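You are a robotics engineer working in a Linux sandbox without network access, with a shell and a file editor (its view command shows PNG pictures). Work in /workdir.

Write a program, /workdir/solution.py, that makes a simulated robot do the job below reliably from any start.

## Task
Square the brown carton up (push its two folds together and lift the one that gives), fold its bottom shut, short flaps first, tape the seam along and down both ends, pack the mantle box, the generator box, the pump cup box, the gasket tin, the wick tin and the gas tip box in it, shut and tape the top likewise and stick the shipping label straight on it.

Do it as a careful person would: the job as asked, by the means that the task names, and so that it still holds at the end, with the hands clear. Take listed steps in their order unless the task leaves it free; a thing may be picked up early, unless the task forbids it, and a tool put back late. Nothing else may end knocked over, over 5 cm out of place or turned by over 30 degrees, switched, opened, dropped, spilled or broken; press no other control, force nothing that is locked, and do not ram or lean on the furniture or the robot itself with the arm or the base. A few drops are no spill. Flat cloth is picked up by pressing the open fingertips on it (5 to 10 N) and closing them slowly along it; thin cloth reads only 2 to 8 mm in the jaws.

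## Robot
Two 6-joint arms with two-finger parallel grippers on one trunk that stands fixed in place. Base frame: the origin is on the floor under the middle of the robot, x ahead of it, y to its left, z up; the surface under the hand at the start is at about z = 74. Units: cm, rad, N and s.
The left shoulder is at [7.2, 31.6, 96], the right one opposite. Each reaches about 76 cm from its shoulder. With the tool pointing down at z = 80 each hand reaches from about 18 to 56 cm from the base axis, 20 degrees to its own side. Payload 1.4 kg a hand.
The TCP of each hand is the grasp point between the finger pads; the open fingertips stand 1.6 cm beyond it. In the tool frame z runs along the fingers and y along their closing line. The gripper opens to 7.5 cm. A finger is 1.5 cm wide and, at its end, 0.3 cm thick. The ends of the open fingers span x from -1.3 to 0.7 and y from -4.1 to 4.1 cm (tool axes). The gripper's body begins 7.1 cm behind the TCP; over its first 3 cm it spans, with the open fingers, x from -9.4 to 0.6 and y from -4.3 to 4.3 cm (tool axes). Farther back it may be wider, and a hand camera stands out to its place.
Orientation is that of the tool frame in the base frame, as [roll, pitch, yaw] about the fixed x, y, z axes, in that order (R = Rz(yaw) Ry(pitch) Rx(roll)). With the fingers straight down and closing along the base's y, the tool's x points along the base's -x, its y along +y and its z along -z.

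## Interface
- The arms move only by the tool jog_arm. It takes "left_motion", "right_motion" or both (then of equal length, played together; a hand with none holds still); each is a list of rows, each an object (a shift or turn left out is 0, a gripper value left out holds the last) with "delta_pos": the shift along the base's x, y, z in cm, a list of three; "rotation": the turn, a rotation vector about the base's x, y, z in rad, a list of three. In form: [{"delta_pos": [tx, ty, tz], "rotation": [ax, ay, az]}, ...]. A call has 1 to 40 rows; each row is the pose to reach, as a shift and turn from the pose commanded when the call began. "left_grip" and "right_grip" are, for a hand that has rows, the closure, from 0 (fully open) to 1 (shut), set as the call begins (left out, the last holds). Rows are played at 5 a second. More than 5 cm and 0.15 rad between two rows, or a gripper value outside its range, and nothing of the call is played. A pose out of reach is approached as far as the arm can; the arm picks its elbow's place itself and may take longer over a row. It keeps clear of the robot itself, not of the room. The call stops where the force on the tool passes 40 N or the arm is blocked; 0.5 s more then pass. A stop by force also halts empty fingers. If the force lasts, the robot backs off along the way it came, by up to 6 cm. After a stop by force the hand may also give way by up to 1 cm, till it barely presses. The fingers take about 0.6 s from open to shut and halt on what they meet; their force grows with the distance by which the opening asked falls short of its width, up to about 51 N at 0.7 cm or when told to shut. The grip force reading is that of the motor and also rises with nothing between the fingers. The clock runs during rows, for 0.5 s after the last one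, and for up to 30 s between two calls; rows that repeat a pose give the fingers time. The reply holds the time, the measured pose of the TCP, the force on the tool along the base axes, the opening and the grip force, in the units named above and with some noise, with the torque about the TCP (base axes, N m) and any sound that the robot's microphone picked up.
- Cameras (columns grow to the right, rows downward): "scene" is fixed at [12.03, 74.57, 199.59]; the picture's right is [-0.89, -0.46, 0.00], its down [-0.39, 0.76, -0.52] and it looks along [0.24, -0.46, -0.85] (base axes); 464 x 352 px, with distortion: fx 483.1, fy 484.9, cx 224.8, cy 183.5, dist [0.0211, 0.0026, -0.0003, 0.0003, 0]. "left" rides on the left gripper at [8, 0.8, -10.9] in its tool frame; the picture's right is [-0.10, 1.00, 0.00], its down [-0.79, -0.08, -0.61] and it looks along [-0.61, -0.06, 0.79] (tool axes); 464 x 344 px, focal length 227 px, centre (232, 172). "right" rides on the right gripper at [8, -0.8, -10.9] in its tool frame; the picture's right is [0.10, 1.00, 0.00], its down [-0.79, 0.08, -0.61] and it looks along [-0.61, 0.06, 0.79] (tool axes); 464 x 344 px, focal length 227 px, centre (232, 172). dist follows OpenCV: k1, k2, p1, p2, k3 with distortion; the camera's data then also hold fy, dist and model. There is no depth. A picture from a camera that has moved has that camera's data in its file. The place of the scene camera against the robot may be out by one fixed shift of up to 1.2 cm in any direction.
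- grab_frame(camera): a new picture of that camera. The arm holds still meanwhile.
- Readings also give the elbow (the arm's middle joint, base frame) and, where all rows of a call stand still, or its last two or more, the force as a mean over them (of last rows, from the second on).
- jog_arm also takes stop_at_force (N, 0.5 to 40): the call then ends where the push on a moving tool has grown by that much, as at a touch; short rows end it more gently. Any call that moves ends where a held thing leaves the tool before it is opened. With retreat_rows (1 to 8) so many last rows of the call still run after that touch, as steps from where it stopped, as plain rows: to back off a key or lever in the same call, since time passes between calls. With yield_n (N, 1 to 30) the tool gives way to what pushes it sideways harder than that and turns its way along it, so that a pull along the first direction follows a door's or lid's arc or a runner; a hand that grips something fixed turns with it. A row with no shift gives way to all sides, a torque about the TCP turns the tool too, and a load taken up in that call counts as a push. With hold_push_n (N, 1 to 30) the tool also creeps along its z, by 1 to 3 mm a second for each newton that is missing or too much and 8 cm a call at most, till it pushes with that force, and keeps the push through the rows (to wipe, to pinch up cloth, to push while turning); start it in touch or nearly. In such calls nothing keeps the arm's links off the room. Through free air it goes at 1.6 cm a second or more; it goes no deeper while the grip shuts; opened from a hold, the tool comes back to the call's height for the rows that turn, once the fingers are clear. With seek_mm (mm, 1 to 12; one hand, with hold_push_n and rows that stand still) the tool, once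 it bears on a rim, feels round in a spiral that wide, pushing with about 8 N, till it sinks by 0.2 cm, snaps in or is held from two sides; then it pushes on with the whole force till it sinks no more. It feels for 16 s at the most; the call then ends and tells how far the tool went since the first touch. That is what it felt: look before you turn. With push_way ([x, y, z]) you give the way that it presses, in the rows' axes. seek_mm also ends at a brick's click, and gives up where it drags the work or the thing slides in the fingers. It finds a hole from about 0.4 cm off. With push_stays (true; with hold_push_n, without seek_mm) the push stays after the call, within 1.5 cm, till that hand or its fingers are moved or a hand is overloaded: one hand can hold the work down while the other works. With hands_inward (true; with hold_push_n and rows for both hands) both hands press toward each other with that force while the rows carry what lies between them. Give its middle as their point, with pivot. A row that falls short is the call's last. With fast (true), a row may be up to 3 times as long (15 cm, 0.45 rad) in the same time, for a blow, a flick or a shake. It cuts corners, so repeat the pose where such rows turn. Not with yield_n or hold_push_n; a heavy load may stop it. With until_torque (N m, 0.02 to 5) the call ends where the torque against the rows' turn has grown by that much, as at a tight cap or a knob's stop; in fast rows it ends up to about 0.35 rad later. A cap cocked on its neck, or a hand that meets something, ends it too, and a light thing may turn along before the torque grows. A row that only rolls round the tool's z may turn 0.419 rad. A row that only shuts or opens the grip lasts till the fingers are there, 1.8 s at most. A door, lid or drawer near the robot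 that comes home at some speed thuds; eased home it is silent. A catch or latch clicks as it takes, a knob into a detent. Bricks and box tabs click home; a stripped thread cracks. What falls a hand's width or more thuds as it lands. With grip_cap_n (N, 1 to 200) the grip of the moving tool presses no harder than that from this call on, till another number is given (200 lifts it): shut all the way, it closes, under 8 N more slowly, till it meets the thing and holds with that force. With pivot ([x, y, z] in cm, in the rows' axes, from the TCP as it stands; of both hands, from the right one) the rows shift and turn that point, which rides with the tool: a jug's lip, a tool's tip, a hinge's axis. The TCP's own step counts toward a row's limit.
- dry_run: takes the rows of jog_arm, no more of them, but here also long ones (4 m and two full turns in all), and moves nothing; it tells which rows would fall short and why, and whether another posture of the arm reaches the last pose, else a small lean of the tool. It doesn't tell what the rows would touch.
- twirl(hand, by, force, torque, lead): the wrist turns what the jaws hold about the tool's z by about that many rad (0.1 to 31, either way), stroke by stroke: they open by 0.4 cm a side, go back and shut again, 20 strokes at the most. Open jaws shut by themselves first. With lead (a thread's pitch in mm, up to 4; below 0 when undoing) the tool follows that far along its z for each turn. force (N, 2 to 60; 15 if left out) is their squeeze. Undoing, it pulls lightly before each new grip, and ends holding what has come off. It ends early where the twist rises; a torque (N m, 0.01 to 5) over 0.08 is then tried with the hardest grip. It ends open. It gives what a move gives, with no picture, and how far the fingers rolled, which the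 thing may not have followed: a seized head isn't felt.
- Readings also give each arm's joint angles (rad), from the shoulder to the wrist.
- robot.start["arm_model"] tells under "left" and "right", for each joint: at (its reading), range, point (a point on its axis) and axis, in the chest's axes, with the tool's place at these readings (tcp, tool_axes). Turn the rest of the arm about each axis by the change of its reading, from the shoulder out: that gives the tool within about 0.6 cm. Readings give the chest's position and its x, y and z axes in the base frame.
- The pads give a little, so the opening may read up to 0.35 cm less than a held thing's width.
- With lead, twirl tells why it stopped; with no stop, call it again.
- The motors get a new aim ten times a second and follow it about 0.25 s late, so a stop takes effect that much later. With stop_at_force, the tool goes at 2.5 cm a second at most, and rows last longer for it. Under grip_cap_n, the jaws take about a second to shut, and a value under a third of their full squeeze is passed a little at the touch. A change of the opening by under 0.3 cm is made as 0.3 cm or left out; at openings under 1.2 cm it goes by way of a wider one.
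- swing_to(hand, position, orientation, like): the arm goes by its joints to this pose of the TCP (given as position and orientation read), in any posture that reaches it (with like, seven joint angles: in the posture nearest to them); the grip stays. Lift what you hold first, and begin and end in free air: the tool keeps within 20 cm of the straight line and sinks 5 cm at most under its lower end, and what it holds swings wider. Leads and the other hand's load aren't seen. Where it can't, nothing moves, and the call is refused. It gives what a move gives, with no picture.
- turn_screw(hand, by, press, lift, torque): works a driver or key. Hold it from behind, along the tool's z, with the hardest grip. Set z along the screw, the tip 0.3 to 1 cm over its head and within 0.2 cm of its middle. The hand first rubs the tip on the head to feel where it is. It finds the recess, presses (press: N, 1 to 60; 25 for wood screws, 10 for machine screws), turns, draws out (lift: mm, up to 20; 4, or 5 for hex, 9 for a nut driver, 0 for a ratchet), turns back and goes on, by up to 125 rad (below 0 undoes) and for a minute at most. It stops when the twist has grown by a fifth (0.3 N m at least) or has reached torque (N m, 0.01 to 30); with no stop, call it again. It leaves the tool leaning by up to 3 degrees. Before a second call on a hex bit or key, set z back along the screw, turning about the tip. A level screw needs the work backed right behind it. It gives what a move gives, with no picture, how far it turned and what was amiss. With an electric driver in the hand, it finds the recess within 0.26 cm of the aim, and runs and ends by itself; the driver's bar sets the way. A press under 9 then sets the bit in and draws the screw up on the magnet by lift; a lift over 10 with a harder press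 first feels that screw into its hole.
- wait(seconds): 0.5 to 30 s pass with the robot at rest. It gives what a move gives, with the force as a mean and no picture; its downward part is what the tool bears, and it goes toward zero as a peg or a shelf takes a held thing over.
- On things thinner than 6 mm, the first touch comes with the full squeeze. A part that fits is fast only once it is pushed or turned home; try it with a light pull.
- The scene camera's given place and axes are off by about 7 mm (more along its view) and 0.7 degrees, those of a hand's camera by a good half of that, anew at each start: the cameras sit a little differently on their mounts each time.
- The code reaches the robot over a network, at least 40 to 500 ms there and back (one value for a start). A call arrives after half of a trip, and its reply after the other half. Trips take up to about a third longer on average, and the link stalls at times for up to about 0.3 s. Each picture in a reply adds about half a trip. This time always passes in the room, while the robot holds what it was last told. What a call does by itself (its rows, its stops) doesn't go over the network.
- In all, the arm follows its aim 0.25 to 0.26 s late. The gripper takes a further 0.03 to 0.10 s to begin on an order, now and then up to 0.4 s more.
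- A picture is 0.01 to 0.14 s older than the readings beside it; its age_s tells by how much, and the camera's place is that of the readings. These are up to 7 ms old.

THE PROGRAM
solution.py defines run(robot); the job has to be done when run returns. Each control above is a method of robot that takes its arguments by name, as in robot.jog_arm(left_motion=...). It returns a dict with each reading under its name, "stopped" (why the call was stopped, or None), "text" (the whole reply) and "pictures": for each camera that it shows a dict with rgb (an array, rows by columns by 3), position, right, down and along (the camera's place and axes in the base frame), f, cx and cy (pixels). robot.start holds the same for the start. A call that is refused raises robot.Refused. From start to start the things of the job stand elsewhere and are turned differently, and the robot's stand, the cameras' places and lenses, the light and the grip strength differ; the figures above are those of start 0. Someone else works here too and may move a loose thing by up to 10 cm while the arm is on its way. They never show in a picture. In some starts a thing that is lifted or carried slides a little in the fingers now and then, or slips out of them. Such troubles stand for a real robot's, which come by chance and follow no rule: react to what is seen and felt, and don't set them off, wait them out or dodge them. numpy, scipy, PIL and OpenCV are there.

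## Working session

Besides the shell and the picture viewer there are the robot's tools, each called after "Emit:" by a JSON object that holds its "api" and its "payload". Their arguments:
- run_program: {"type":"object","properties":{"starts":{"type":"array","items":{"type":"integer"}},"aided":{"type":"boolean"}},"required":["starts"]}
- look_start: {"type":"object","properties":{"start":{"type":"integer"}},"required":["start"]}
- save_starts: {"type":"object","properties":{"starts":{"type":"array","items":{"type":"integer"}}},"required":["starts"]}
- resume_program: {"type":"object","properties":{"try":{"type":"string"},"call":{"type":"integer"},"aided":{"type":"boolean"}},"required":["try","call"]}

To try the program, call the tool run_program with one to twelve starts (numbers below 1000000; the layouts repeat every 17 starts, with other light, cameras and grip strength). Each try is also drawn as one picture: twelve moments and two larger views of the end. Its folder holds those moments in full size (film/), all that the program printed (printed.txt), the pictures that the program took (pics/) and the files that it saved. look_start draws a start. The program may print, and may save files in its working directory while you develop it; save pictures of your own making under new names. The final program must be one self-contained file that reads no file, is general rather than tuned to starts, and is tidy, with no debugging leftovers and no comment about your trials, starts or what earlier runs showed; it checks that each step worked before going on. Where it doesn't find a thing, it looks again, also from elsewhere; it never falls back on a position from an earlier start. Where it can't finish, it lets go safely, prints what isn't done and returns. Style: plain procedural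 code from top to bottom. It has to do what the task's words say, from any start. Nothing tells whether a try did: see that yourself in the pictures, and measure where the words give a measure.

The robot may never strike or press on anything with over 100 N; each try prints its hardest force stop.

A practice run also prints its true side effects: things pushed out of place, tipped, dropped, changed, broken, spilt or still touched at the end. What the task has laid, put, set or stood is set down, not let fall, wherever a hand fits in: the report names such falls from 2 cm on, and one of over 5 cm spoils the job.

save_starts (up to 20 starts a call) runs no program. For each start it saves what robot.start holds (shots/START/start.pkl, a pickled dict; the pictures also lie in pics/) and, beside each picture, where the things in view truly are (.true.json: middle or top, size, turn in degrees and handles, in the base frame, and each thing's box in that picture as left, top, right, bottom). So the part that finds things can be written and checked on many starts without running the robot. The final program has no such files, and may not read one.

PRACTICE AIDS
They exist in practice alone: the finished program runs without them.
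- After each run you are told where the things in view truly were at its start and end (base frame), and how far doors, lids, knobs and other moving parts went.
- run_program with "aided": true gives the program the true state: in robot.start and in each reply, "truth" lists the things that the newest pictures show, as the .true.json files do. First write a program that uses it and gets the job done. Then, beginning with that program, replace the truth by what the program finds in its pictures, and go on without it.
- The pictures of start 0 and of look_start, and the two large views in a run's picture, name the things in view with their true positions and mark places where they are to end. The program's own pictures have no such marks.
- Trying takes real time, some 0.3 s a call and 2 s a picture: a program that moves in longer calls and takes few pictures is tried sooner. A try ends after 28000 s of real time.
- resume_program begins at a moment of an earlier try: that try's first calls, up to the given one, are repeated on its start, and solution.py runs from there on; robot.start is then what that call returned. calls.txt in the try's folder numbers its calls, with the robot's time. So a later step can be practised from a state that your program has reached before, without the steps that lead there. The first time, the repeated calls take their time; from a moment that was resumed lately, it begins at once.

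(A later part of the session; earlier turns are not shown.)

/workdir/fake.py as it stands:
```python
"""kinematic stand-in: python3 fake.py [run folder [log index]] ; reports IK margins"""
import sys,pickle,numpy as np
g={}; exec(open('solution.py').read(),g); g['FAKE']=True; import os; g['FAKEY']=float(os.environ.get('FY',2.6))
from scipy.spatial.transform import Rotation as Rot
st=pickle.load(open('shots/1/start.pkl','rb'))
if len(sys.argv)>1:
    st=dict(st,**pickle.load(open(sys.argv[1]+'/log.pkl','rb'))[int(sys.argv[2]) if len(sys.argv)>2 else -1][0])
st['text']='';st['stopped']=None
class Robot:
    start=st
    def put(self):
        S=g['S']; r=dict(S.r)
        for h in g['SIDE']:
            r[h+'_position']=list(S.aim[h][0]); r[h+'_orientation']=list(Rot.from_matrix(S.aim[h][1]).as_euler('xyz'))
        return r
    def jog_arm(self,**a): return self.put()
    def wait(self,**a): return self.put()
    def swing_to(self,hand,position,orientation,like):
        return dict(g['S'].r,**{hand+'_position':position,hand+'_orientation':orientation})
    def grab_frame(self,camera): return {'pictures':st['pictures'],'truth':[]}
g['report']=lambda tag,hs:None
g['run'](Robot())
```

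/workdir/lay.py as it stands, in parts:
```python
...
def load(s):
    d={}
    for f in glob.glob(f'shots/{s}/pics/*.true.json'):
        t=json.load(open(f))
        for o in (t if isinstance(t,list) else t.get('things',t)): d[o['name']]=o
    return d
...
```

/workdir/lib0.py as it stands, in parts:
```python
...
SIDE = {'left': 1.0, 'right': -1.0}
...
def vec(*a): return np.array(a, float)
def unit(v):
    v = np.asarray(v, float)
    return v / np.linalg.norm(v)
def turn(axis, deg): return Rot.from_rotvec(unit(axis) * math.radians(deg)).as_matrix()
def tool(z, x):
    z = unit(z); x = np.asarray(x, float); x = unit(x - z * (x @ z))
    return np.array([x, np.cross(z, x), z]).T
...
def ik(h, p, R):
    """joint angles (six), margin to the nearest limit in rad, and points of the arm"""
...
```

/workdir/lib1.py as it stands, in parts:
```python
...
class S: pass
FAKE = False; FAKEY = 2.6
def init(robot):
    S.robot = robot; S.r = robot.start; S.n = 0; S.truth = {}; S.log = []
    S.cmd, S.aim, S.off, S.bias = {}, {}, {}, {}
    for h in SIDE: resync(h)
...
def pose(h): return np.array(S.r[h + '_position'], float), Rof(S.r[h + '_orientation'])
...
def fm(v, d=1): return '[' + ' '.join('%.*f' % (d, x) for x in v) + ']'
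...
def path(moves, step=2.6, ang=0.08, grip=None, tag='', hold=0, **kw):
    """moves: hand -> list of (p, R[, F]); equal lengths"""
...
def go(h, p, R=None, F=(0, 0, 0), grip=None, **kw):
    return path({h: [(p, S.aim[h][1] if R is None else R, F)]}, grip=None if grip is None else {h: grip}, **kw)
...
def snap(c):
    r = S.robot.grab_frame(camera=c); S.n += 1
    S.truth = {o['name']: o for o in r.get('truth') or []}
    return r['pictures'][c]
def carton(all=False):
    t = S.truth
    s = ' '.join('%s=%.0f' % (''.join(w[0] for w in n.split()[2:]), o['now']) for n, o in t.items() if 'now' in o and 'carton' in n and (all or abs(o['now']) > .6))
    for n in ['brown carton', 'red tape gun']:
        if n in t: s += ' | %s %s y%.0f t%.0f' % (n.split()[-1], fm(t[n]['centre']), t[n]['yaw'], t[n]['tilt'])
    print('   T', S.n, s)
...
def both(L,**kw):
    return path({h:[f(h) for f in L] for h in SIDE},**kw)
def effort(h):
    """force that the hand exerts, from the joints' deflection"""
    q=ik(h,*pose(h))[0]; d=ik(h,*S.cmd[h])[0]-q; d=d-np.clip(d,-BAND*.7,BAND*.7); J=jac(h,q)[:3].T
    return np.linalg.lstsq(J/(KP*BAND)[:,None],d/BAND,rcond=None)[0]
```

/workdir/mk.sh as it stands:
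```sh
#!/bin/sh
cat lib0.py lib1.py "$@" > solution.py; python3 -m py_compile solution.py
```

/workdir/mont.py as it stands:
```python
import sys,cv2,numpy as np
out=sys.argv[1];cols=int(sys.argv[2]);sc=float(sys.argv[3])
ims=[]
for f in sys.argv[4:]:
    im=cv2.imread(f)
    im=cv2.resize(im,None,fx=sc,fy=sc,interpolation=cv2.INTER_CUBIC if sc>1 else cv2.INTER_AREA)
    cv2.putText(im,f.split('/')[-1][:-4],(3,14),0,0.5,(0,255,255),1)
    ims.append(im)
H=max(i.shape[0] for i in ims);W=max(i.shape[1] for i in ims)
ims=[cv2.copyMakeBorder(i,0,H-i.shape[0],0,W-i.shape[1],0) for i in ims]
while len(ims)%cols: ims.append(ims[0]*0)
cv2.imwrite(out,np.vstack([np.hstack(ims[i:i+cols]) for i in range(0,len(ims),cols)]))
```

Emit:
{"api": "resume_program", "payload": {"try": "runs/052_start1", "call": 38, "aided": true}}

```text
start 1: the program ran to its end; ended at 97 s after 17 calls; force stops 0; side effects: or carton right bottom is still touched; or carton left bottom is still touched; picture: runs/054_start1/film.png
truly, at the start (base frame, cm): brown carton middle [51.4, 10.1, 74.2], turned -88.0 degrees; mantle box middle [43.4, 39.2, 76.7], turned 67.0 degrees; brown carton inside top [46.9, 9.9, 81.8], turned -88.0 degrees; generator box middle [63.7, 32.1, 76.4], turned 68.0 degrees; pump cup box middle [47.1, 49.1, 76.6], turned 72.0 degrees; gasket tin middle [53.0, 35.1, 76.4], turned 67.0 degrees; wick tin middle [56.9, 45.4, 76.8], turned 72.0 degrees; gas tip box middle [67.6, 42.4, 76.5], turned 72.0 degrees; shipping label middle [54.4, -39.9, 82.7], turned -89.0 degrees; brown carton back bottom flap middle [43.0, -5.2, 75.1], turned to 0.0 degrees (shut 90.0, open 0.0); brown carton front bottom flap middle [42.5, 9.8, 74.2], turned to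 0.0 degrees (shut 90.0, open 0.0); brown carton left bottom flap middle [42.8, 13.3, 74.8], turned to 0.0 degrees (shut 90.0, open 0.0); brown carton back wall middle [51.9, -4.9, 75.1], turned to 178.0 degrees (shut 90.0, open 0.0); brown carton left wall middle [51.3, 13.6, 74.8], turned to 2.0 degrees (shut 90.0, open 0.0); brown carton back top flap middle [60.7, -4.7, 75.1], turned to 0.0 degrees (shut 90.0, open 0.0); red tape gun middle [53.5, -24.4, 78.1], turned 1.0 degrees
truly, at the end (base frame, cm): brown carton middle [46.9, 1.4, 86.6], turned -179.0 degrees; mantle box middle [43.4, 39.2, 76.7], turned 67.0 degrees; brown carton inside top [47.0, -6.3, 91.1], turned -179.0 degrees; generator box middle [63.7, 32.1, 76.4], turned 68.0 degrees; pump cup box middle [47.1, 49.1, 76.6], turned 72.0 degrees; gasket tin middle [53.0, 35.1, 76.4], turned 67.0 degrees; wick tin middle [56.9, 45.4, 76.8], turned 72.0 degrees; gas tip box middle [67.6, 42.4, 76.5], turned 72.0 degrees; shipping label middle [54.4, -39.9, 82.7], turned -89.0 degrees; brown carton left bottom flap middle [55.0, -5.7, 94.7], turned to 27.1 degrees (shut 90.0, open 0.0); brown carton right bottom flap middle [37.4, -6.9, 93.5], turned to 55.5 degrees (shut 90.0, open 0.0); brown carton back bottom flap middle [44.2, -14.6, 95.4], turned to -13.8 degrees (shut 90.0, open 0.0); brown carton right wall middle [34.3, -6.4, 86.6], turned to 78.3 degrees (shut 90.0, open 0.0); brown carton left wall middle [56.7, -6.0, 86.6], turned to 78.3 degrees (shut 90.0, open 0.0); brown carton front bottom flap middle [46.9, 1.6, 95.5], turned to -3.3 degrees (shut 90.0, open 0.0); brown carton back wall middle [44.1, -13.7, 86.6], turned to 101.7 degrees (shut 90.0, open 0.0)
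truly, parts that move: brown carton back bottom flap turns from 90 (shut) to 0 (open) degrees: 0 at the start, -14.3 to 0 on the way, -13.8 at the end; brown carton front bottom flap turns from 90 (shut) to 0 (open) degrees: 0 at the start, -3.4 to 0.2 on the way, -3.3 at the end; brown carton left bottom flap turns from 90 (shut) to 0 (open) degrees: 0 at the start, 0 to 27.1 on the way, 27.1 at the end; brown carton back wall turns from 90 (shut) to 0 (open) degrees: 178 at the start, 101.7 to 178 on the way, 101.7 at the end; brown carton left wall turns from 90 (shut) to 0 (open) degrees: 2 at the start, 2 to 78.3 on the way, 78.3 at the end; brown carton back top flap turns from 90 (shut) to 0 (open) degrees: 0 at the start, 0 to 0 on the way, 0 at the end; brown carton right bottom flap turns from 90 (shut) to 0 (open) degrees: 1.4 at the start, 1.4 to 55.5 on the way, 55.5 at the end; brown carton right wall turns from 90 (shut) to 0 (open) degrees: 73.8 at the start, 73.7 to 78.3 on the way, 78.3 at the end
   T 3 bbf=-7 rbf=1 bw=106 rw=74 lw=74 | carton [47.9 1.6 86.6] y179 t90
20 [3.9 -0.9 -1.4] [-1.8 -1.3 -0.8]
   T 7 lbf=8 rbf=8 lw=74 rw=74 bbf=-7 bw=106 | carton [46.6 1.7 86.6] y-179 t90
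40 [5.9 -1.3 -3.9] [-1.5 -0.7 -2.5]
   T 9 lbf=11 rbf=13 lw=74 bbf=-7 rw=74 fbf=-1 bw=106 | carton [46.9 1.6 86.6] y-179 t90
60 [6.3 -1.2 -5.6] [-1.5 -1.1 -3.5]
   T 11 lbf=15 rbf=27 bbf=-7 lw=74 rw=74 fbf=-2 bw=106 | carton [46.9 1.5 86.6] y-179 t90
12 # l p[37.0 -7.5 96.3] e[-1.7 -1.0 2.5] a[-3 2 -4] F[-6 0 7] w0.00
12 # r p[56.1 -4.7 97.2] e[4.5 0.4 3.5] a[4 -8 1] F[12 3 6] w0.00  right hand out of reach, approached as far as the arm can: row 4 (row 4: the arm would meet the other arm; short by 0.4 cm and 0.0 rad)
90 [0.0 0.0 0.0] [0.0 0.0 0.0]
   T 13 lbf=19 rbf=41 bbf=-11 lw=74 rw=74 fbf=-3 bw=106 | carton [46.9 1.5 86.6] y-179 t90
14 # l p[37.4 -7.6 95.8] e[-1.1 -1.2 4.0] a[-3 1 -3] F[-7 4 7] w0.00
14 # r p[55.9 -4.6 97.0] e[4.1 0.3 5.2] a[7 -9 2] F[-0 -4 3] w0.00  right hand out of reach, approached as far as the arm can: row 1 (row 1: the arm would meet the other arm; short by 0.6 cm and 0.017 rad)
115 [0.0 0.0 0.0] [0.0 0.0 0.0]
   T 15 lbf=20 rbf=47 bbf=-14 lw=74 rw=74 fbf=-3 bw=106 | carton [46.9 1.4 86.6] y-179 t90
16 # l p[38.4 -7.7 95.3] e[2.6 -7.3 -9.8] a[-8 1 13] F[-6 2 8] w0.00
16 # r p[55.6 -4.9 96.8] e[1.1 6.3 -8.2] a[-5 -6 13] F[-1 -1 2] w0.00  right hand out of reach, approached as far as the arm can: row 1 (row 1: the arm would meet the other arm; short by 1.1 cm and 0.035 rad)
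   T 17 lbf=27 rbf=56 bbf=-14 rw=78 lw=78 fbf=-3 bw=102 | carton [46.9 1.4 86.6] y-179 t90
```

```bash
cd /workdir
cat > e15.py <<'E'
def see(cam='scene'):
    if not FAKE: snap(cam); carton()
def run(robot):
    init(robot)
    p,R=pose('right')
    go('right',p+vec(3,0,.3),R,step=.6,tag='#');see()
    B=vec(46.4,-13.1,96.5)
    L=tool(vec(.1,-.4,-1),Y)
    def at(t,gap=0): return B-11*X+11*(turn(Z,t)@X)+(.6+gap)*X-1.5*L[:,2],L
    path({'left':[(at(74,4)[0]+vec(0,8,4),L),(at(74,4)[0]+vec(0,2,4.5),L),at(74,4)]},tag='#',step=1.5)
    for t in (90,100,110,125):
        go('left',*at(t),step=.6,tag='#',hold=2); print(t,fm(effort('left')));see()
        go('left',*at(80,2),step=.8,tag='#');see()
E
./mk.sh e15.py; python3 fake.py runs/052_start1 | grep MARG
```

```text
MARGIN 0.07 left # 1 [42.9 0.0 102.4] [0.67 0.75 0.61 1.47 1.34 -0.88]
```

Emit:
{"api": "resume_program", "payload": {"try": "runs/052_start1", "call": 38, "aided": true}}

```text
start 1: the program ran to its end; ended at 112 s after 19 calls; force stops 0; side effects: or carton back bottom is still touched; picture: runs/055_start1/film.png
truly, at the start (base frame, cm): brown carton middle [51.4, 10.1, 74.2], turned -88.0 degrees; mantle box middle [43.4, 39.2, 76.7], turned 67.0 degrees; brown carton inside top [46.9, 9.9, 81.8], turned -88.0 degrees; generator box middle [63.7, 32.1, 76.4], turned 68.0 degrees; pump cup box middle [47.1, 49.1, 76.6], turned 72.0 degrees; gasket tin middle [53.0, 35.1, 76.4], turned 67.0 degrees; wick tin middle [56.9, 45.4, 76.8], turned 72.0 degrees; gas tip box middle [67.6, 42.4, 76.5], turned 72.0 degrees; shipping label middle [54.4, -39.9, 82.7], turned -89.0 degrees; brown carton back bottom flap middle [43.0, -5.2, 75.1], turned to 0.0 degrees (shut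 90.0, open 0.0); brown carton front bottom flap middle [42.5, 9.8, 74.2], turned to 0.0 degrees (shut 90.0, open 0.0); brown carton left bottom flap middle [42.8, 13.3, 74.8], turned to 0.0 degrees (shut 90.0, open 0.0); brown carton back wall middle [51.9, -4.9, 75.1], turned to 178.0 degrees (shut 90.0, open 0.0); brown carton left wall middle [51.3, 13.6, 74.8], turned to 2.0 degrees (shut 90.0, open 0.0); brown carton back top flap middle [60.7, -4.7, 75.1], turned to 0.0 degrees (shut 90.0, open 0.0); red tape gun middle [53.5, -24.4, 78.1], turned 1.0 degrees
truly, at the end (base frame, cm): brown carton middle [44.2, 2.6, 86.7], turned 180.0 degrees; mantle box middle [43.4, 39.2, 76.7], turned 67.0 degrees; brown carton inside top [44.1, -5.1, 91.1], turned 180.0 degrees; generator box middle [63.7, 32.1, 76.4], turned 68.0 degrees; pump cup box middle [47.1, 49.1, 76.6], turned 72.0 degrees; gasket tin middle [53.0, 35.1, 76.4], turned 67.0 degrees; wick tin middle [56.9, 45.4, 76.8], turned 72.0 degrees; gas tip box middle [67.6, 42.4, 76.5], turned 72.0 degrees; shipping label middle [54.4, -39.9, 82.7], turned -89.0 degrees; brown carton back bottom flap middle [45.5, -13.2, 95.5], turned to -6.5 degrees (shut 90.0, open 0.0); brown carton right bottom flap middle [33.5, -5.0, 95.1], turned to -1.5 degrees (shut 90.0, open 0.0); brown carton front bottom flap middle [44.2, 2.5, 95.6], turned to 0.2 degrees (shut 90.0, open 0.0); brown carton back wall middle [45.5, -12.8, 86.7], turned to 84.6 degrees (shut 90.0, open 0.0); brown carton left bottom flap middle [56.0, -5.2, 95.2], turned to -0.0 degrees (shut 90.0, open 0.0); brown carton right wall middle [33.6, -5.0, 86.6], turned to 95.4 degrees (shut 90.0, open 0.0); brown carton left wall middle [56.0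, -5.2, 86.7], turned to 95.4 degrees (shut 90.0, open 0.0)
truly, parts that move: brown carton back bottom flap turns from 90 (shut) to 0 (open) degrees: 0 at the start, -6.6 to 0 on the way, -6.5 at the end; brown carton front bottom flap turns from 90 (shut) to 0 (open) degrees: 0 at the start, 0 to 0.2 on the way, 0.2 at the end; brown carton left bottom flap turns from 90 (shut) to 0 (open) degrees: 0 at the start, 0 to 0 on the way, -0 at the end; brown carton back wall turns from 90 (shut) to 0 (open) degrees: 178 at the start, 62.1 to 178 on the way, 84.6 at the end; brown carton left wall turns from 90 (shut) to 0 (open) degrees: 2 at the start, 2 to 117.9 on the way, 95.4 at the end; brown carton back top flap turns from 90 (shut) to 0 (open) degrees: 0 at the start, 0 to 0 on the way, 0 at the end; brown carton right bottom flap turns from 90 (shut) to 0 (open) degrees: 1.4 at the start, -7.5 to 1.4 on the way, -1.5 at the end; brown carton right wall turns from 90 (shut) to 0 (open) degrees: 73.8 at the start, 73.8 to 117.9 on the way, 95.4 at the end
   T 2 bbf=-6 bw=106 rbf=1 rw=74 lw=74 | carton [49.5 2.0 86.7] y179 t90
90 [1.3 -1.1 -3.0]
   T 5 bbf=-6 rbf=-2 bw=95 rw=85 lw=85 | carton [46.8 2.6 86.7] y179 t90
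   T 7 bbf=-6 rbf=-2 bw=95 rw=85 lw=85 | carton [46.8 2.6 86.7] y179 t90
100 [1.1 -0.9 -2.8]
   T 9 bbf=-6 rbf=-3 bw=85 rw=95 lw=95 | carton [44.4 2.6 86.7] y179 t90
   T 11 bbf=-6 rbf=-2 bw=88 rw=92 lw=92 | carton [45.1 2.6 86.7] y179 t90
110 [0.5 -0.6 -2.3]
   T 13 bbf=-6 rbf=-5 bw=76 rw=104 lw=104 | carton [41.9 2.2 86.7] y179 t90
   T 15 bbf=-6 rbf=-2 bw=89 rw=91 lw=91 | carton [45.3 2.6 86.7] y179 t90
125 [-0.2 -0.6 -2.0]
   T 17 bbf=-6 rbf=-8 bw=62 rw=118 lw=118 | carton [38.6 1.0 86.7] y179 t90
   T 19 bbf=-6 rbf=-2 bw=85 rw=95 lw=95 | carton [44.2 2.6 86.7] y180 t90
```

```bash
cd /workdir
cat > e16.py <<'E'
def see(cam='scene'):
    if not FAKE: snap(cam); carton()
def frame(guess):
    if FAKE: return guess
    see(); o=S.truth['brown carton']; f=-turn(Z,o['yaw'])@X; w=np.cross(Z,f)
    return np.array(o['centre'])-7.67*w,f,w
def run(robot):
    init(robot)
    p,R=pose('right'); pl,Rl=pose('left')
    go('right',p,R,grip=.7,hold=2,tag='#')
    path({'right':[(p+vec(-1.5,-1.5,5),tool(vec(.3,.3,-1),R[:,0]))],'left':[(pl+vec(-2,2,7),tool(vec(.3,-.4,-1),Y))]},tag='#')
    C,f,w=frame((vec(45.5,-5.1,86.7),X,Y)); C[2]=91.8
    def at(h,a,gap=0,rho=4.8):
        s=-SIDE[h]; o=s*f; r=math.radians(a); l=math.radians(np.interp(a,[0,90,130],[35,30,25]) if h=='right' else 25)
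        z=unit(s*w*math.sin(l)-Z*math.cos(l)+(np.interp(a,[0,70],[.3,.05]) if h=='right' else .5)*f); R=tool(z,-s*w)
        return C+s*11*f+rho*(Z*math.cos(r)-o*math.sin(r))+(.7+gap)*(o*math.cos(r)+Z*math.sin(r))-1.5*z,R
    def pre(h,k):
        p,R=at(h,0,3); return p-k*R[:,2]*[0,1,1]+SIDE[h]*k*.3*Y,R
    both([lambda h:pre(h,7),lambda h:pre(h,0)],grip={'left':1,'right':1},tag='#')
    both([lambda h:at(h,0,.7)],step=.6,tag='#')
    for a in (15,30,45,60,75,90,110,130):
        if not both([lambda h:at(h,a-8),lambda h:at(h,a)],step=.6,tag='#'): break
        print(a,fm(effort('left')),fm(effort('right')));see()
    both([lambda h:at(h,90),lambda h:at(h,50,2),lambda h:(at(h,50,2)[0]+7*Z+SIDE[h]*6*Y,at(h,0)[1])],step=1.2,tag='#');see()
E
./mk.sh e16.py; python3 fake.py runs/055_start1 -3| grep MARG; tail -8 runs/055_start1/calls.txt
```

```text
MARGIN 0.07 right # 0 [46.9 -13.7 98.8] [0.33 0.75 0.75 1.47 1.52 0.34]
MARGIN -0.14 right # 2 [59.8 -11.9 103.3] [0.26 0.99 0.24 1.42 1.09 -1.30]
MARGIN 0.06 right # 3 [59.2 -5.9 97.8] [0.37 0.94 0.55 1.12 1.15 -1.19]
MARGIN -0.03 right # 12 [54.4 -5.9 98.2] [0.39 1.06 0.24 1.49 1.11 -1.14]
50 99.8 s jog_arm
51 100.0 s grab_frame
52 102.9 s jog_arm
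53 103.1 s grab_frame
54 108.0 s jog_arm
55 108.2 s grab_frame
56 111.6 s jog_arm
57 111.8 s grab_frame
```

```bash
cd /workdir; python3 - <<'E'
s=open('e16.py').read()
s=s.replace("return p-k*R[:,2]*[0,1,1]+SIDE[h]*k*.3*Y,R","return p-k*R[:,2]*[0,1,1]+SIDE[h]*k*.3*Y,(turn(Y,-k*2.5) if h=='right' else np.eye(3))@R")
s=s.replace("+7*Z+SIDE[h]*6*Y,at(h,0)[1])","+6*Z+SIDE[h]*5*Y-3*X,pre(h,4)[1])").replace("lambda h:at(h,50,2),","lambda h:at(h,70,2),")
open('e16.py','w').write(s)
E
./mk.sh e16.py; python3 fake.py runs/055_start1 -3| grep MARG
```

```text
MARGIN 0.07 right # 0 [46.9 -13.7 98.8] [0.33 0.75 0.75 1.47 1.52 0.34]
MARGIN 0.01 right # 2 [59.8 -5.9 97.8] [0.37 1.03 0.37 1.20 1.15 -1.19]
MARGIN 0.06 right # 3 [59.2 -5.9 97.8] [0.37 0.94 0.55 1.12 1.15 -1.19]
MARGIN -0.04 right # 12 [52.8 -5.9 97.3] [0.40 1.07 0.24 1.55 1.10 -1.12]
```

Emit:
{"api": "resume_program", "payload": {"try": "runs/055_start1", "call": 53, "aided": true}}

```text
start 1: the program ran to its end; ended at 134 s after 23 calls; force stops 0; side effects: none; picture: runs/056_start1/film.png
truly, at the start (base frame, cm): brown carton middle [51.4, 10.1, 74.2], turned -88.0 degrees; mantle box middle [43.4, 39.2, 76.7], turned 67.0 degrees; brown carton inside top [46.9, 9.9, 81.8], turned -88.0 degrees; generator box middle [63.7, 32.1, 76.4], turned 68.0 degrees; pump cup box middle [47.1, 49.1, 76.6], turned 72.0 degrees; gasket tin middle [53.0, 35.1, 76.4], turned 67.0 degrees; wick tin middle [56.9, 45.4, 76.8], turned 72.0 degrees; gas tip box middle [67.6, 42.4, 76.5], turned 72.0 degrees; shipping label middle [54.4, -39.9, 82.7], turned -89.0 degrees; brown carton back bottom flap middle [43.0, -5.2, 75.1], turned to 0.0 degrees (shut 90.0, open 0.0); brown carton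 front bottom flap middle [42.5, 9.8, 74.2], turned to 0.0 degrees (shut 90.0, open 0.0); brown carton left bottom flap middle [42.8, 13.3, 74.8], turned to 0.0 degrees (shut 90.0, open 0.0); brown carton back wall middle [51.9, -4.9, 75.1], turned to 178.0 degrees (shut 90.0, open 0.0); brown carton left wall middle [51.3, 13.6, 74.8], turned to 2.0 degrees (shut 90.0, open 0.0); brown carton back top flap middle [60.7, -4.7, 75.1], turned to 0.0 degrees (shut 90.0, open 0.0); red tape gun middle [53.5, -24.4, 78.1], turned 1.0 degrees
truly, at the end (base frame, cm): brown carton middle [44.6, 1.9, 86.6], turned 172.0 degrees; mantle box middle [43.4, 39.2, 76.7], turned 67.0 degrees; brown carton inside top [43.6, -5.7, 91.1], turned 172.0 degrees; generator box middle [63.7, 32.1, 76.4], turned 68.0 degrees; pump cup box middle [47.1, 49.1, 76.6], turned 72.0 degrees; gasket tin middle [53.0, 35.1, 76.4], turned 67.0 degrees; wick tin middle [56.9, 45.4, 76.8], turned 72.0 degrees; gas tip box middle [67.6, 42.4, 76.5], turned 72.0 degrees; shipping label middle [54.4, -39.9, 82.7], turned -89.0 degrees; brown carton left bottom flap middle [52.8, -6.8, 95.0], turned to 14.0 degrees (shut 90.0, open 0.0); brown carton right bottom flap middle [33.4, -4.5, 94.6], turned to 30.3 degrees (shut 90.0, open 0.0); brown carton back bottom flap middle [40.6, -13.4, 95.5], turned to -6.9 degrees (shut 90.0, open 0.0); brown carton front bottom flap middle [44.6, 2.0, 95.5], turned to -1.4 degrees (shut 90.0, open 0.0); brown carton left wall middle [53.7, -7.0, 86.6], turned to 82.5 degrees (shut 90.0, open 0.0); brown carton right wall middle [31.5, -4.0, 86.6], turned to 82.5 degrees (shut 90.0, open 0.0); brown carton back wall middle [40.6, -13.0, 86.6], turned to 97.5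 degrees (shut 90.0, open 0.0)
truly, parts that move: brown carton back bottom flap turns from 90 (shut) to 0 (open) degrees: 0 at the start, -16.2 to 0 on the way, -6.9 at the end; brown carton front bottom flap turns from 90 (shut) to 0 (open) degrees: 0 at the start, -4.5 to 0.2 on the way, -1.4 at the end; brown carton left bottom flap turns from 90 (shut) to 0 (open) degrees: 0 at the start, 0 to 30.9 on the way, 14 at the end; brown carton back wall turns from 90 (shut) to 0 (open) degrees: 178 at the start, 75.8 to 178 on the way, 97.5 at the end; brown carton left wall turns from 90 (shut) to 0 (open) degrees: 2 at the start, 2 to 104.2 on the way, 82.5 at the end; brown carton back top flap turns from 90 (shut) to 0 (open) degrees: 0 at the start, 0 to 0 on the way, 0 at the end; brown carton right bottom flap turns from 90 (shut) to 0 (open) degrees: 1.4 at the start, -4.6 to 58.1 on the way, 30.3 at the end; brown carton right wall turns from 90 (shut) to 0 (open) degrees: 73.8 at the start, 73.8 to 104.2 on the way, 82.5 at the end
   T 3 bbf=-6 rbf=-2 bw=89 rw=91 lw=91 | carton [45.3 2.6 86.6] y179 t90
4 # l p[29.7 -4.1 97.4] e[-0.1 0.1 -0.4] a[1 1 -0] F[3 -1 3] w0.00
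4 # r p[61.3 -6.6 98.0] e[1.9 -0.4 0.2] a[3 -2 2] F[-5 -2 1] w0.00  right hand out of reach, approached as far as the arm can: row 27 (row 27: the arm can't take that pose from this posture; short by 0.6 cm and 0.017 rad)
15 [1.5 -0.4 -2.0] [-2.5 -1.2 1.4]
   T 7 lbf=8 rbf=5 lw=75 rw=75 bbf=-6 bw=105 | carton [46.5 2.3 86.6] y180 t90
30 [2.8 -0.6 -2.6] [-3.2 -0.7 1.0]
   T 9 lbf=11 rbf=11 lw=75 rw=75 bbf=-6 bw=105 | carton [46.6 2.2 86.7] y179 t90
45 [4.2 -0.9 -4.0] [-4.2 -0.5 1.1]
   T 11 lbf=14 rbf=20 lw=75 rw=75 bbf=-6 fbf=-1 bw=105 | carton [46.7 2.1 86.6] y179 t90
60 [4.5 -0.7 -4.1] [-4.0 -0.3 0.4]
   T 13 lbf=17 rbf=34 rw=76 lw=76 bbf=-7 fbf=-2 bw=104 | carton [46.7 2.1 86.6] y179 t90
75 [5.4 -1.2 -6.1] [-3.0 0.1 -2.8]
   T 15 lbf=20 rbf=43 rw=76 lw=76 bbf=-10 fbf=-3 bw=104 | carton [46.7 2.1 86.6] y179 t90
90 [5.9 -1.4 -7.2] [-3.8 -0.4 -2.2]
   T 17 lbf=25 rbf=50 rw=77 lw=77 bbf=-12 fbf=-3 bw=103 | carton [46.7 1.9 86.6] y-180 t90
110 [5.9 -1.6 -7.7] [-3.1 0.5 -5.3]
   T 19 lbf=28 rbf=55 lw=78 rw=78 bbf=-15 fbf=-4 bw=102 | carton [46.8 1.6 86.6] y-178 t90
130 [5.3 -1.7 -9.6] [-2.6 1.1 -6.2]
   T 21 lbf=31 rbf=58 lw=78 rw=78 bbf=-16 fbf=-4 bw=102 | carton [46.8 1.1 86.6] y-177 t90
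   T 23 lbf=14 rbf=30 bbf=-7 fbf=-1 lw=82 rw=82 bw=98 | carton [44.6 1.9 86.6] y172 t90
```

```bash
cd /workdir
cat > lib2.py <<'E'
def see(cam='scene'):
    if not FAKE: snap(cam); carton()
def frame(guess):
    if FAKE: return guess
    see(); o=S.truth['brown carton']; f=-turn(Z,o['yaw'])@X; w=np.cross(Z,f)
    return np.array(o['centre'])-7.67*w,f,w
def moment(a,width): return .11*width*(a-max(0,.62*(a-10)))
E
sed -i 's/lib1.py/lib1.py lib2.py/' mk.sh
cat > e17.py <<'E'
def run(robot):
    init(robot)
    p,R=pose('right'); pl,Rl=pose('left')
    go('right',p,R,grip=.7,hold=2,tag='#')
    path({'right':[(p+vec(-1.5,-1.5,5),tool(vec(.5,.3,-1),R[:,0]))],'left':[(pl+vec(-2,2,7),tool(vec(.3,-.4,-1),Y))]},tag='#')
    C,f,w=frame((vec(45.5,-5.1,86.7),X,Y)); C[2]=91.8
    def at(h,a,gap=0,k=1):
        s=-SIDE[h]; o=s*f; r=math.radians(a); e=Z*math.cos(r)-o*math.sin(r); N=o*math.cos(r)+Z*math.sin(r); H=C+s*11*f
        M=moment(a,15)*k
        if h=='right':
            z=unit(np.interp(a,[0,40,90],[.35,.35,.5])*w-Z+np.interp(a,[0,40,90],[.9,.8,.1])*f); R=tool(z,-w)
            if a<=40:
                up=R[:,1]*np.sign(R[2,1])
                return H+7.5*e+z+(.4+gap)*up,R,-k*9*Z-f*M/12
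        else: R=tool(-.45*w-Z+.55*f,w)
        Fh=M/5*math.cos(r)*np.interp(a,[20,60],[1,.5]); V=(M/5-Fh*math.cos(r))/max(math.sin(r),.1)
        return H+5*e+(.7+gap)*N-1.5*R[:,2],R,-Fh*o-V*Z
    def pre(h,k):
        p,R,_=at(h,0,3,0); return p+k*Z+SIDE[h]*k*Y,R
    both([lambda h:pre(h,2),lambda h:pre(h,0)],grip={'left':1,'right':1},tag='#')
    both([lambda h:at(h,0,0 if h=='right' else 1.5,0)],step=.6,tag='#');see()
    both([lambda h:at(h,0,0 if h=='right' else 1)],step=.6,tag='#');see()
    for a in (20,40,60,90,110,130):
        if not both([lambda h:at(h,a-10),lambda h:at(h,a)],step=.6,tag='#'): break
        print(a,fm(effort('left')),fm(effort('right')),fm(pose('left')[0]-S.aim['left'][0]),fm(pose('right')[0]-S.aim['right'][0]));see()
    both([lambda h:at(h,90,0,0),lambda h:at(h,70,2,0),lambda h:(at(h,70,2)[0]+6*Z+SIDE[h]*5*Y-3*X,pre(h,4)[1])],step=1.2,tag='#');see()
E
./mk.sh e17.py; python3 fake.py runs/055_start1 -3| grep MARG
```

```text
MARGIN 0.07 right # 0 [46.9 -13.7 98.8] [0.33 0.75 0.75 1.47 1.52 0.34]
```

Emit:
{"api": "resume_program", "payload": {"try": "runs/055_start1", "call": 53, "aided": true}}

```text
start 1: the program ran to its end; ended at 125 s after 13 calls; force stops 0; side effects: none; picture: runs/057_start1/film.png
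truly, at the start (base frame, cm): brown carton middle [51.4, 10.1, 74.2], turned -88.0 degrees; mantle box middle [43.4, 39.2, 76.7], turned 67.0 degrees; brown carton inside top [46.9, 9.9, 81.8], turned -88.0 degrees; generator box middle [63.7, 32.1, 76.4], turned 68.0 degrees; pump cup box middle [47.1, 49.1, 76.6], turned 72.0 degrees; gasket tin middle [53.0, 35.1, 76.4], turned 67.0 degrees; wick tin middle [56.9, 45.4, 76.8], turned 72.0 degrees; gas tip box middle [67.6, 42.4, 76.5], turned 72.0 degrees; shipping label middle [54.4, -39.9, 82.7], turned -89.0 degrees; brown carton back bottom flap middle [43.0, -5.2, 75.1], turned to 0.0 degrees (shut 90.0, open 0.0); brown carton front bottom flap middle [42.5, 9.8, 74.2], turned to 0.0 degrees (shut 90.0, open 0.0); brown carton left bottom flap middle [42.8, 13.3, 74.8], turned to 0.0 degrees (shut 90.0, open 0.0); brown carton back wall middle [51.9, -4.9, 75.1], turned to 178.0 degrees (shut 90.0, open 0.0); brown carton left wall middle [51.3, 13.6, 74.8], turned to 2.0 degrees (shut 90.0, open 0.0); brown carton back top flap middle [60.7, -4.7, 75.1], turned to 0.0 degrees (shut 90.0, open 0.0); red tape gun middle [53.5, -24.4, 78.1], turned 1.0 degrees
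truly, at the end (base frame, cm): brown carton middle [48.2, 1.6, 86.6], turned 169.0 degrees; mantle box middle [43.4, 39.2, 76.7], turned 67.0 degrees; brown carton inside top [46.8, -6.0, 91.1], turned 169.0 degrees; generator box middle [63.7, 32.1, 76.4], turned 68.0 degrees; pump cup box middle [47.1, 49.1, 76.6], turned 72.0 degrees; gasket tin middle [53.0, 35.1, 76.4], turned 67.0 degrees; wick tin middle [56.9, 45.4, 76.8], turned 72.0 degrees; gas tip box middle [67.6, 42.4, 76.5], turned 72.0 degrees; shipping label middle [54.4, -39.9, 82.7], turned -89.0 degrees; brown carton back bottom flap middle [44.1, -13.7, 95.5], turned to -6.5 degrees (shut 90.0, open 0.0); brown carton right bottom flap middle [35.5, -3.8, 95.1], turned to 4.4 degrees (shut 90.0, open 0.0); brown carton left bottom flap middle [56.1, -7.7, 95.0], turned to 17.9 degrees (shut 90.0, open 0.0); brown carton front bottom flap middle [48.3, 1.7, 95.5], turned to -1.4 degrees (shut 90.0, open 0.0); brown carton back wall middle [44.2, -13.2, 86.6], turned to 94.4 degrees (shut 90.0, open 0.0); brown carton right wall middle [35.2, -3.7, 86.6], turned to 85.6 degrees (shut 90.0, open 0.0); brown carton left wall middle [57.2, -8.0, 86.6], turned to 85.6 degrees (shut 90.0, open 0.0)
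truly, parts that move: brown carton back bottom flap turns from 90 (shut) to 0 (open) degrees: 0 at the start, -6.5 to 0 on the way, -6.5 at the end; brown carton front bottom flap turns from 90 (shut) to 0 (open) degrees: 0 at the start, -1.4 to 0.2 on the way, -1.4 at the end; brown carton left bottom flap turns from 90 (shut) to 0 (open) degrees: 0 at the start, 0 to 39.9 on the way, 17.9 at the end; brown carton back wall turns from 90 (shut) to 0 (open) degrees: 178 at the start, 88.6 to 178 on the way, 94.4 at the end; brown carton left wall turns from 90 (shut) to 0 (open) degrees: 2 at the start, 2 to 91.4 on the way, 85.6 at the end; brown carton back top flap turns from 90 (shut) to 0 (open) degrees: 0 at the start, 0 to 0 on the way, 0 at the end; brown carton right bottom flap turns from 90 (shut) to 0 (open) degrees: -1.5 at the start, -1.5 to 7.1 on the way, 4.4 at the end; brown carton right wall turns from 90 (shut) to 0 (open) degrees: 91.4 at the start, 85.6 to 91.4 on the way, 85.6 at the end
   T 3 bbf=-6 rbf=-2 bw=89 rw=91 lw=91 | carton [45.3 2.6 86.6] y179 t90
   T 6 rbf=-2 lw=91 rw=91 bbf=-6 bw=89 | carton [45.3 2.6 86.6] y179 t90
   T 8 lbf=1 rbf=-2 lw=91 rw=91 bbf=-6 bw=89 | carton [45.3 2.6 86.6] y179 t90
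20 [1.9 0.4 1.0] [-10.0 -4.0 4.8] [0.7 0.1 -0.1] [0.8 -0.1 -1.7]
   T 10 lbf=40 rbf=7 lw=87 rw=87 bbf=-6 bw=93 | carton [46.6 2.3 86.6] y179 t90
11 # l p[35.0 -4.3 97.7] e[-1.1 0.1 0.4] a[0 0 -0] F[0 1 0] w0.00
11 # r p[55.5 -5.0 96.7] e[3.2 -0.0 -0.3] a[1 1 3] F[1 -1 -0] w0.00 stopped in row 1 (left hand): the arm was blocked (hand on something outside); the commanded pose is now the m 
   T 13 bbf=-6 rbf=4 lbf=18 fbf=-1 bw=94 rw=86 lw=86 | carton [48.2 1.6 86.6] y169 t90
```

```bash
cd /workdir; python3 - <<'E'
import pickle,numpy as np
np.set_printoptions(precision=2,suppress=True,linewidth=160)
exec(open('lib0.py').read())
L=pickle.load(open('runs/057_start1/log.pkl','rb'))
for r,c,a in L[-4:-1]:
    for h in ('left','right'):
        print(h,r[h+'_position'],'cmd',c[h][0],'aim',a[h][0],a[h][2],np.array(r[h+'_joint angles']),ik(h,*c[h])[0], r[h+'_contact_force'])
    print(r['stopped'])
print(L[-2][0]['text'])
E
python3 mont.py v/m.png 3 1.0 runs/057_start1/film/09*.png runs/057_start1/film/1*.png
```

```text
left [31.86, -4.16, 97.6] cmd [32.09 -4.52 97.85] aim [31.81 -4.29 98.02] [0. 0. 0.] [ 1.06  0.22  0.    1.71  0.64  1.77 -0.68] [ 1.07  0.22  1.7   0.63  1.77 -0.69] [-2.9, 2.7, -0.9]
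right [58.87, -4.91, 98.02] cmd [53.55 -6.24 92.43] aim [57.11 -5.03 98.85] [ 0.  0. -9.] [ 0.53  0.64  0.    1.21  0.53  1.63 -1.18] [ 0.57  0.64  1.31  0.67  1.68 -1.11] [5.4, 2.8, 8.5]
None
left [35.29, -4.23, 97.85] cmd [36.4  -4.13 97.98] aim [34.56 -4.33 97.96] [ 4.28 -0.07 -1.56] [ 0.99  0.27  0.    1.64  0.63  1.74 -0.75] [ 0.98  0.28  1.64  0.6   1.78 -0.75] [-4.8, 2.8, -0.5]
right [55.36, -5.07, 96.63] cmd [50.14 -6.25 91.92] aim [54.53 -4.97 98.37] [-1.9   0.03 -9.  ] [ 0.56  0.56  0.    1.34  0.54  1.62 -1.15] [ 0.6   0.56  1.43  0.67  1.67 -1.07] [5.7, 2.3, 7.3]
None
left [35.05, -4.26, 97.69] cmd [36.8  -3.14 94.86] aim [36.18 -4.36 97.3 ] [ 4.06 -0.07 -6.15] [ 0.99  0.27  0.    1.64  0.63  1.74 -0.74] [ 0.95  0.34  1.64  0.63  1.74 -0.77] [0.5, 0.7, 0.4]
right [55.47, -4.95, 96.73] cmd [47.26 -6.25 90.69] aim [52.26 -4.93 97.04] [-2.94  0.05 -9.  ] [ 0.56  0.56  0.    1.35  0.53  1.62 -1.16] [ 0.63  0.5   1.55  0.65  1.65 -1.04] [1.1, -0.6, -0.5]
stopped in row 1 (left hand): the arm was blocked (hand on something outside); the commanded pose is now the measured one
clock: 120.0
left_position: [35.05, -4.26, 97.69]
left_orientation: [2.611, 0.324, 1.365]
left_contact_force: [0.5, 0.7, 0.4]
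left_wrist_torque: [0.01, -0.01, 0.04]
left_gripper_width: 0.0
left_gripper_force: 42.2
left_joint angles: [0.995, 0.272, 0.0, 1.642, 0.632, 1.737, -0.744]
left_elbow: [11.0, 22.42, 121.4]
right_position: [55.47, -4.95, 96.73]
right_orientation: [-2.463, 0.227, -1.367]
right_contact_force: [1.1, -0.6, -0.5]
right_wrist_torque: [-0.01, 0.04, 0.02]
right_gripper_width: 0.0
right_gripper_force: 42.2
right_joint angles: [0.557, 0.559, 0.0, 1.349, 0.525, 1.623, -1.157]
right_elbow: [19.62, -21.52, 118.4]
left joints allow a turn about the tool's z of: [1.222, 0.0]
right joints allow a turn about the tool's z of: [3.316, -0.175]
chest position: [0.01, 0.0, 95.99]
chest axes: [[1.0, 0.0, 0.0], [0.0, 1.0, 0.0], [0.0, 0.0, 1.0]]
stops so far: 1
stopped in row 1 (left hand): the arm was blocked (hand on something outside); the commanded pose is now the measured one
```

View /workdir/v/m.png

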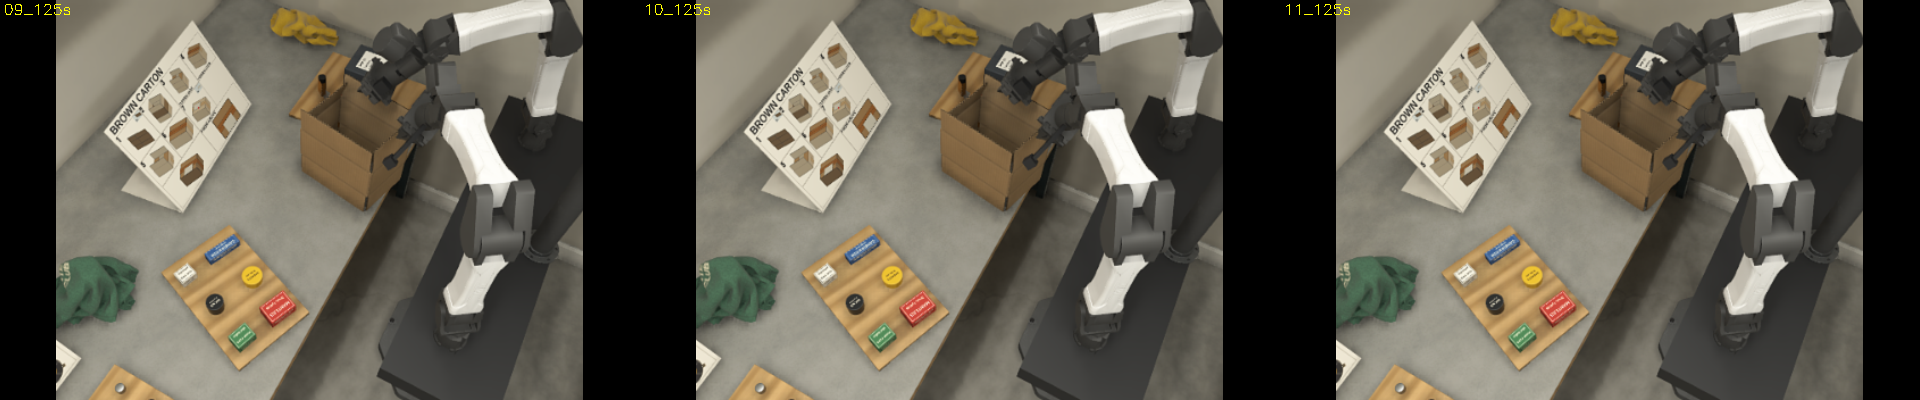

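```bash
cd /workdir; grep -l "blocked" runs/*/printed.txt | tr '\n' ' '; python3 - <<'E'
import pickle,numpy as np,glob
exec(open('lib0.py').read())
np.set_printoptions(precision=2,suppress=True,linewidth=200)
mx=[]
for f in sorted(glob.glob('runs/*/log.pkl')):
    try: L=pickle.load(open(f,'rb'))
    except Exception as e: continue
    for i,e in enumerate(L):
        if not isinstance(e,tuple): continue
        r,c=e[0],e[1]
        if r['stopped'] and 'blocked' in r['stopped']:
            print(f,i,r['stopped'][:90])
            rp,cp=L[i-1][0],L[i-1][1]
            for h in SIDE:
                q=np.delete(np.array(rp[h+'_joint angles']),2)
                print('    before',h,'lag',cp[h][0]-rp[h+'_position'],'dq',ik(h,*cp[h])[0]-q,'F',rp[h+'_contact_force'],'| end cmd',c[h][0]-r[h+'_position'])
        elif not r['stopped'] and 'out of reach' not in r['text']:
            for h in SIDE:
                q=np.delete(np.array(r[h+'_joint angles']),2)
                mx.append((np.linalg.norm(c[h][0]-r[h+'_position']),np.abs(ik(h,*c[h])[0]-q).max(),f,i,h,r[h+'_contact_force']))
for m in sorted(mx,key=lambda m:-m[0])[:8]: print(m)
E
```

```text
runs/008_start0/printed.txt runs/028_start1/printed.txt runs/029_start1/printed.txt runs/057_start1/printed.txt runs/008_start0/log.pkl 13 stopped in row 3 (left hand): the arm was blocked (hand on something outside); the command
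    before left lag [ -0.28 -12.67   2.99] dq [ 0.12 -0.01 -0.01 -0.13 -0.47  0.11] F [-3.4, 27.3, 2.0] | end cmd [ -0.27 -15.25   3.81]
    before right lag [ 0.62 13.22  4.76] dq [ 0.12 -0.03 -0.04 -0.23 -0.4   0.12] F [-2.6, -27.6, -1.1] | end cmd [ 0.72 15.69  5.78]
runs/028_start1/log.pkl 8 stopped in row 7 (right hand): the arm was blocked; the commanded pose is now the measured
    before left lag [-1.5  -3.12 -1.21] dq [ 0.04  0.05 -0.    0.02 -0.08  0.01] F [3.2, 8.6, 1.1] | end cmd [-2.68 -8.64  0.72]
    before right lag [0.25 5.23 1.38] dq [ 0.05 -0.01 -0.01 -0.07 -0.12  0.04] F [1.7, -7.7, 0.6] | end cmd [-0.31 13.48  3.82]
runs/028_start1/log.pkl 9 stopped in row 13 (right hand): the arm was blocked; the commanded pose is now the measure
    before left lag [-2.68 -8.64  0.72] dq [ 0.11  0.05  0.01  0.03 -0.27  0.06] F [0.2, 0.2, -0.8] | end cmd [-3.08 -8.7   0.01]
    before right lag [-0.31 13.48  3.82] dq [ 0.12 -0.02 -0.04 -0.19 -0.35  0.11] F [-2.4, -2.0, -0.3] | end cmd [ 0.19 13.13  5.41]
runs/028_start1/log.pkl 10 stopped in row 13 (right hand): the arm was blocked; the commanded pose is now the measure
    before left lag [-3.08 -8.7   0.01] dq [ 0.11  0.06  0.03  0.01 -0.28  0.07] F [0.6, 0.7, 0.1] | end cmd [-2.95 -8.19  0.33]
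    before right lag [ 0.19 13.13  5.41] dq [ 0.11 -0.05 -0.04 -0.18 -0.33  0.11] F [-1.3, -2.2, 1.4] | end cmd [ 0.03 13.11  4.77]
runs/029_start1/log.pkl 14 stopped in row 3 (right hand): the arm was blocked; the commanded pose is now the measured
    before left lag [-2.17 -7.11  0.29] dq [ 0.09  0.05 -0.    0.02 -0.21  0.05] F [-3.6, 15.1, 2.3] | end cmd [-2.22 -7.52  0.32]
    before right lag [-0.88 11.49  3.5 ] dq [ 0.11 -0.02 -0.03 -0.13 -0.27  0.1 ] F [0.7, -18.7, -0.8] | end cmd [-0.69 12.62  3.75]
runs/057_start1/log.pkl 6 stopped in row 1 (left hand): the arm was blocked (hand on something outside); the command
    before left lag [1.11 0.1  0.13] dq [-0.01  0.01 -0.   -0.03  0.04 -0.01] F [-4.8, 2.8, -0.5] | end cmd [ 1.75  1.12 -2.83]
    before right lag [-5.22 -1.18 -4.71] dq [0.05 0.   0.09 0.13 0.05 0.08] F [5.7, 2.3, 7.3] | end cmd [-8.21 -1.3  -6.04]
(np.float64(14.066607653662208), np.float64(0.4024489412629344), 'runs/008_start0/log.pkl', 12, 'right', [-2.6, -27.6, -1.1])
(np.float64(13.263567190390965), np.float64(0.14633580255727896), 'runs/030_start1/log.pkl', 14, 'left', [-1.1, 2.2, 22.8])
(np.float64(13.261193070260845), np.float64(0.14633580255727896), 'runs/030_start1/log.pkl', 12, 'left', [-1.5, 2.7, 22.8])
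(np.float64(13.246613641600874), np.float64(0.14633580255727896), 'runs/030_start1/log.pkl', 13, 'left', [-0.4, 3.2, 22.8])
(np.float64(13.213912517004147), np.float64(0.14633580255727896), 'runs/030_start1/log.pkl', 11, 'left', [-2.6, 2.8, 22.6])
(np.float64(13.01620236872485), np.float64(0.46512668960374826), 'runs/008_start0/log.pkl', 12, 'left', [-3.4, 27.3, 2.0])
(np.float64(12.962763105468397), np.float64(0.15233580255727897), 'runs/030_start1/log.pkl', 3, 'left', [-3.7, 2.8, 24.1])
(np.float64(12.932652546300572), np.float64(0.15033580255727896), 'runs/030_start1/log.pkl', 10, 'left', [-2.5, 2.9, 22.4])
```

```bash
cd /workdir; tail -9 runs/057_start1/calls.txt; python3 - <<'E'
import pickle,numpy as np,glob
exec(open('lib0.py').read())
np.set_printoptions(precision=2,suppress=True,linewidth=200)
for f,idx in (('runs/057_start1',range(3,8)),('runs/008_start0',range(11,14)),('runs/029_start1',range(12,15)),('runs/056_start1',range(2,12))):
    L=pickle.load(open(f+'/log.pkl','rb'))
    for i in idx:
        r,c=L[i][:2]
        print(f[5:8],i,r['clock'],[l.split(':')[-1] for l in r['text'].split('\n') if 'joints allow' in l],'cmd dist %.1f'%np.linalg.norm(c['left'][0]-c['right'][0]),(r['stopped'] or '')[:40])
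E
```

```text
58 114.2 s jog_arm
59 114.4 s grab_frame
60 116.3 s jog_arm
61 116.5 s grab_frame
62 118.8 s jog_arm
63 119.0 s grab_frame
64 120.0 s jog_arm
65 124.6 s jog_arm
66 124.9 s grab_frame
057 3 114.2 [' [1.396, -2.793]', ' [3.316, -0.873]'] cmd dist 25.4 
057 4 116.3 [' [1.396, -2.793]', ' [3.316, -0.873]'] cmd dist 22.2 
057 5 118.8 [' [1.222, 0.0]', ' [3.316, 0.0]'] cmd dist 15.2 
057 6 120.0 [' [1.222, 0.0]', ' [3.316, -0.175]'] cmd dist 11.7 stopped in row 1 (left hand): the arm wa
057 7 124.6 [' [1.222, -2.967]', ' [3.316, -0.873]'] cmd dist 18.6 
008 11 26.0 [' [2.443, -1.745]', ' [1.571, -2.618]'] cmd dist 13.8 
008 12 27.6 [' [2.443, -1.745]', ' [1.571, -2.618]'] cmd dist 9.9 
008 13 29.5 [' [2.269, -1.92]', ' [1.571, -2.443]'] cmd dist 7.8 stopped in row 3 (left hand): the arm wa
029 12 41.9 [' [2.094, -2.094]', ' [1.571, -2.443]'] cmd dist 20.3 
029 13 43.4 [' [2.094, -2.094]', ' [1.571, -2.443]'] cmd dist 18.3 
029 14 45.6 [' [2.094, -2.094]', ' [1.745, -2.443]'] cmd dist 18.4 stopped in row 3 (right hand): the arm w
056 2 112.7 [' [1.396, -2.793]', ' [0.0, 0.0]'] cmd dist 29.7 
056 3 115.0 [' [1.396, -2.793]', ' [0.873, -0.873]'] cmd dist 24.6 
056 4 116.7 [' [1.222, -2.793]', ' [1.047, -0.873]'] cmd dist 20.8 
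056 5 118.5 [' [1.222, -2.967]', ' [0.698, -0.873]'] cmd dist 18.4 
056 6 120.1 [' [1.222, -2.967]', ' [0.698, -0.873]'] cmd dist 16.2 
056 7 121.8 [' [1.222, -2.967]', ' [0.524, -0.873]'] cmd dist 14.7 
056 8 123.5 [' [1.222, -2.967]', ' [0.524, -0.873]'] cmd dist 13.6 
056 9 125.1 [' [1.222, -2.967]', ' [3.142, -0.873]'] cmd dist 13.0 
056 10 127.0 [' [1.222, -2.967]', ' [3.142, -0.873]'] cmd dist 13.3 
056 11 128.9 [' [1.222, -2.967]', ' [0.524, -0.873]'] cmd dist 14.6 
```

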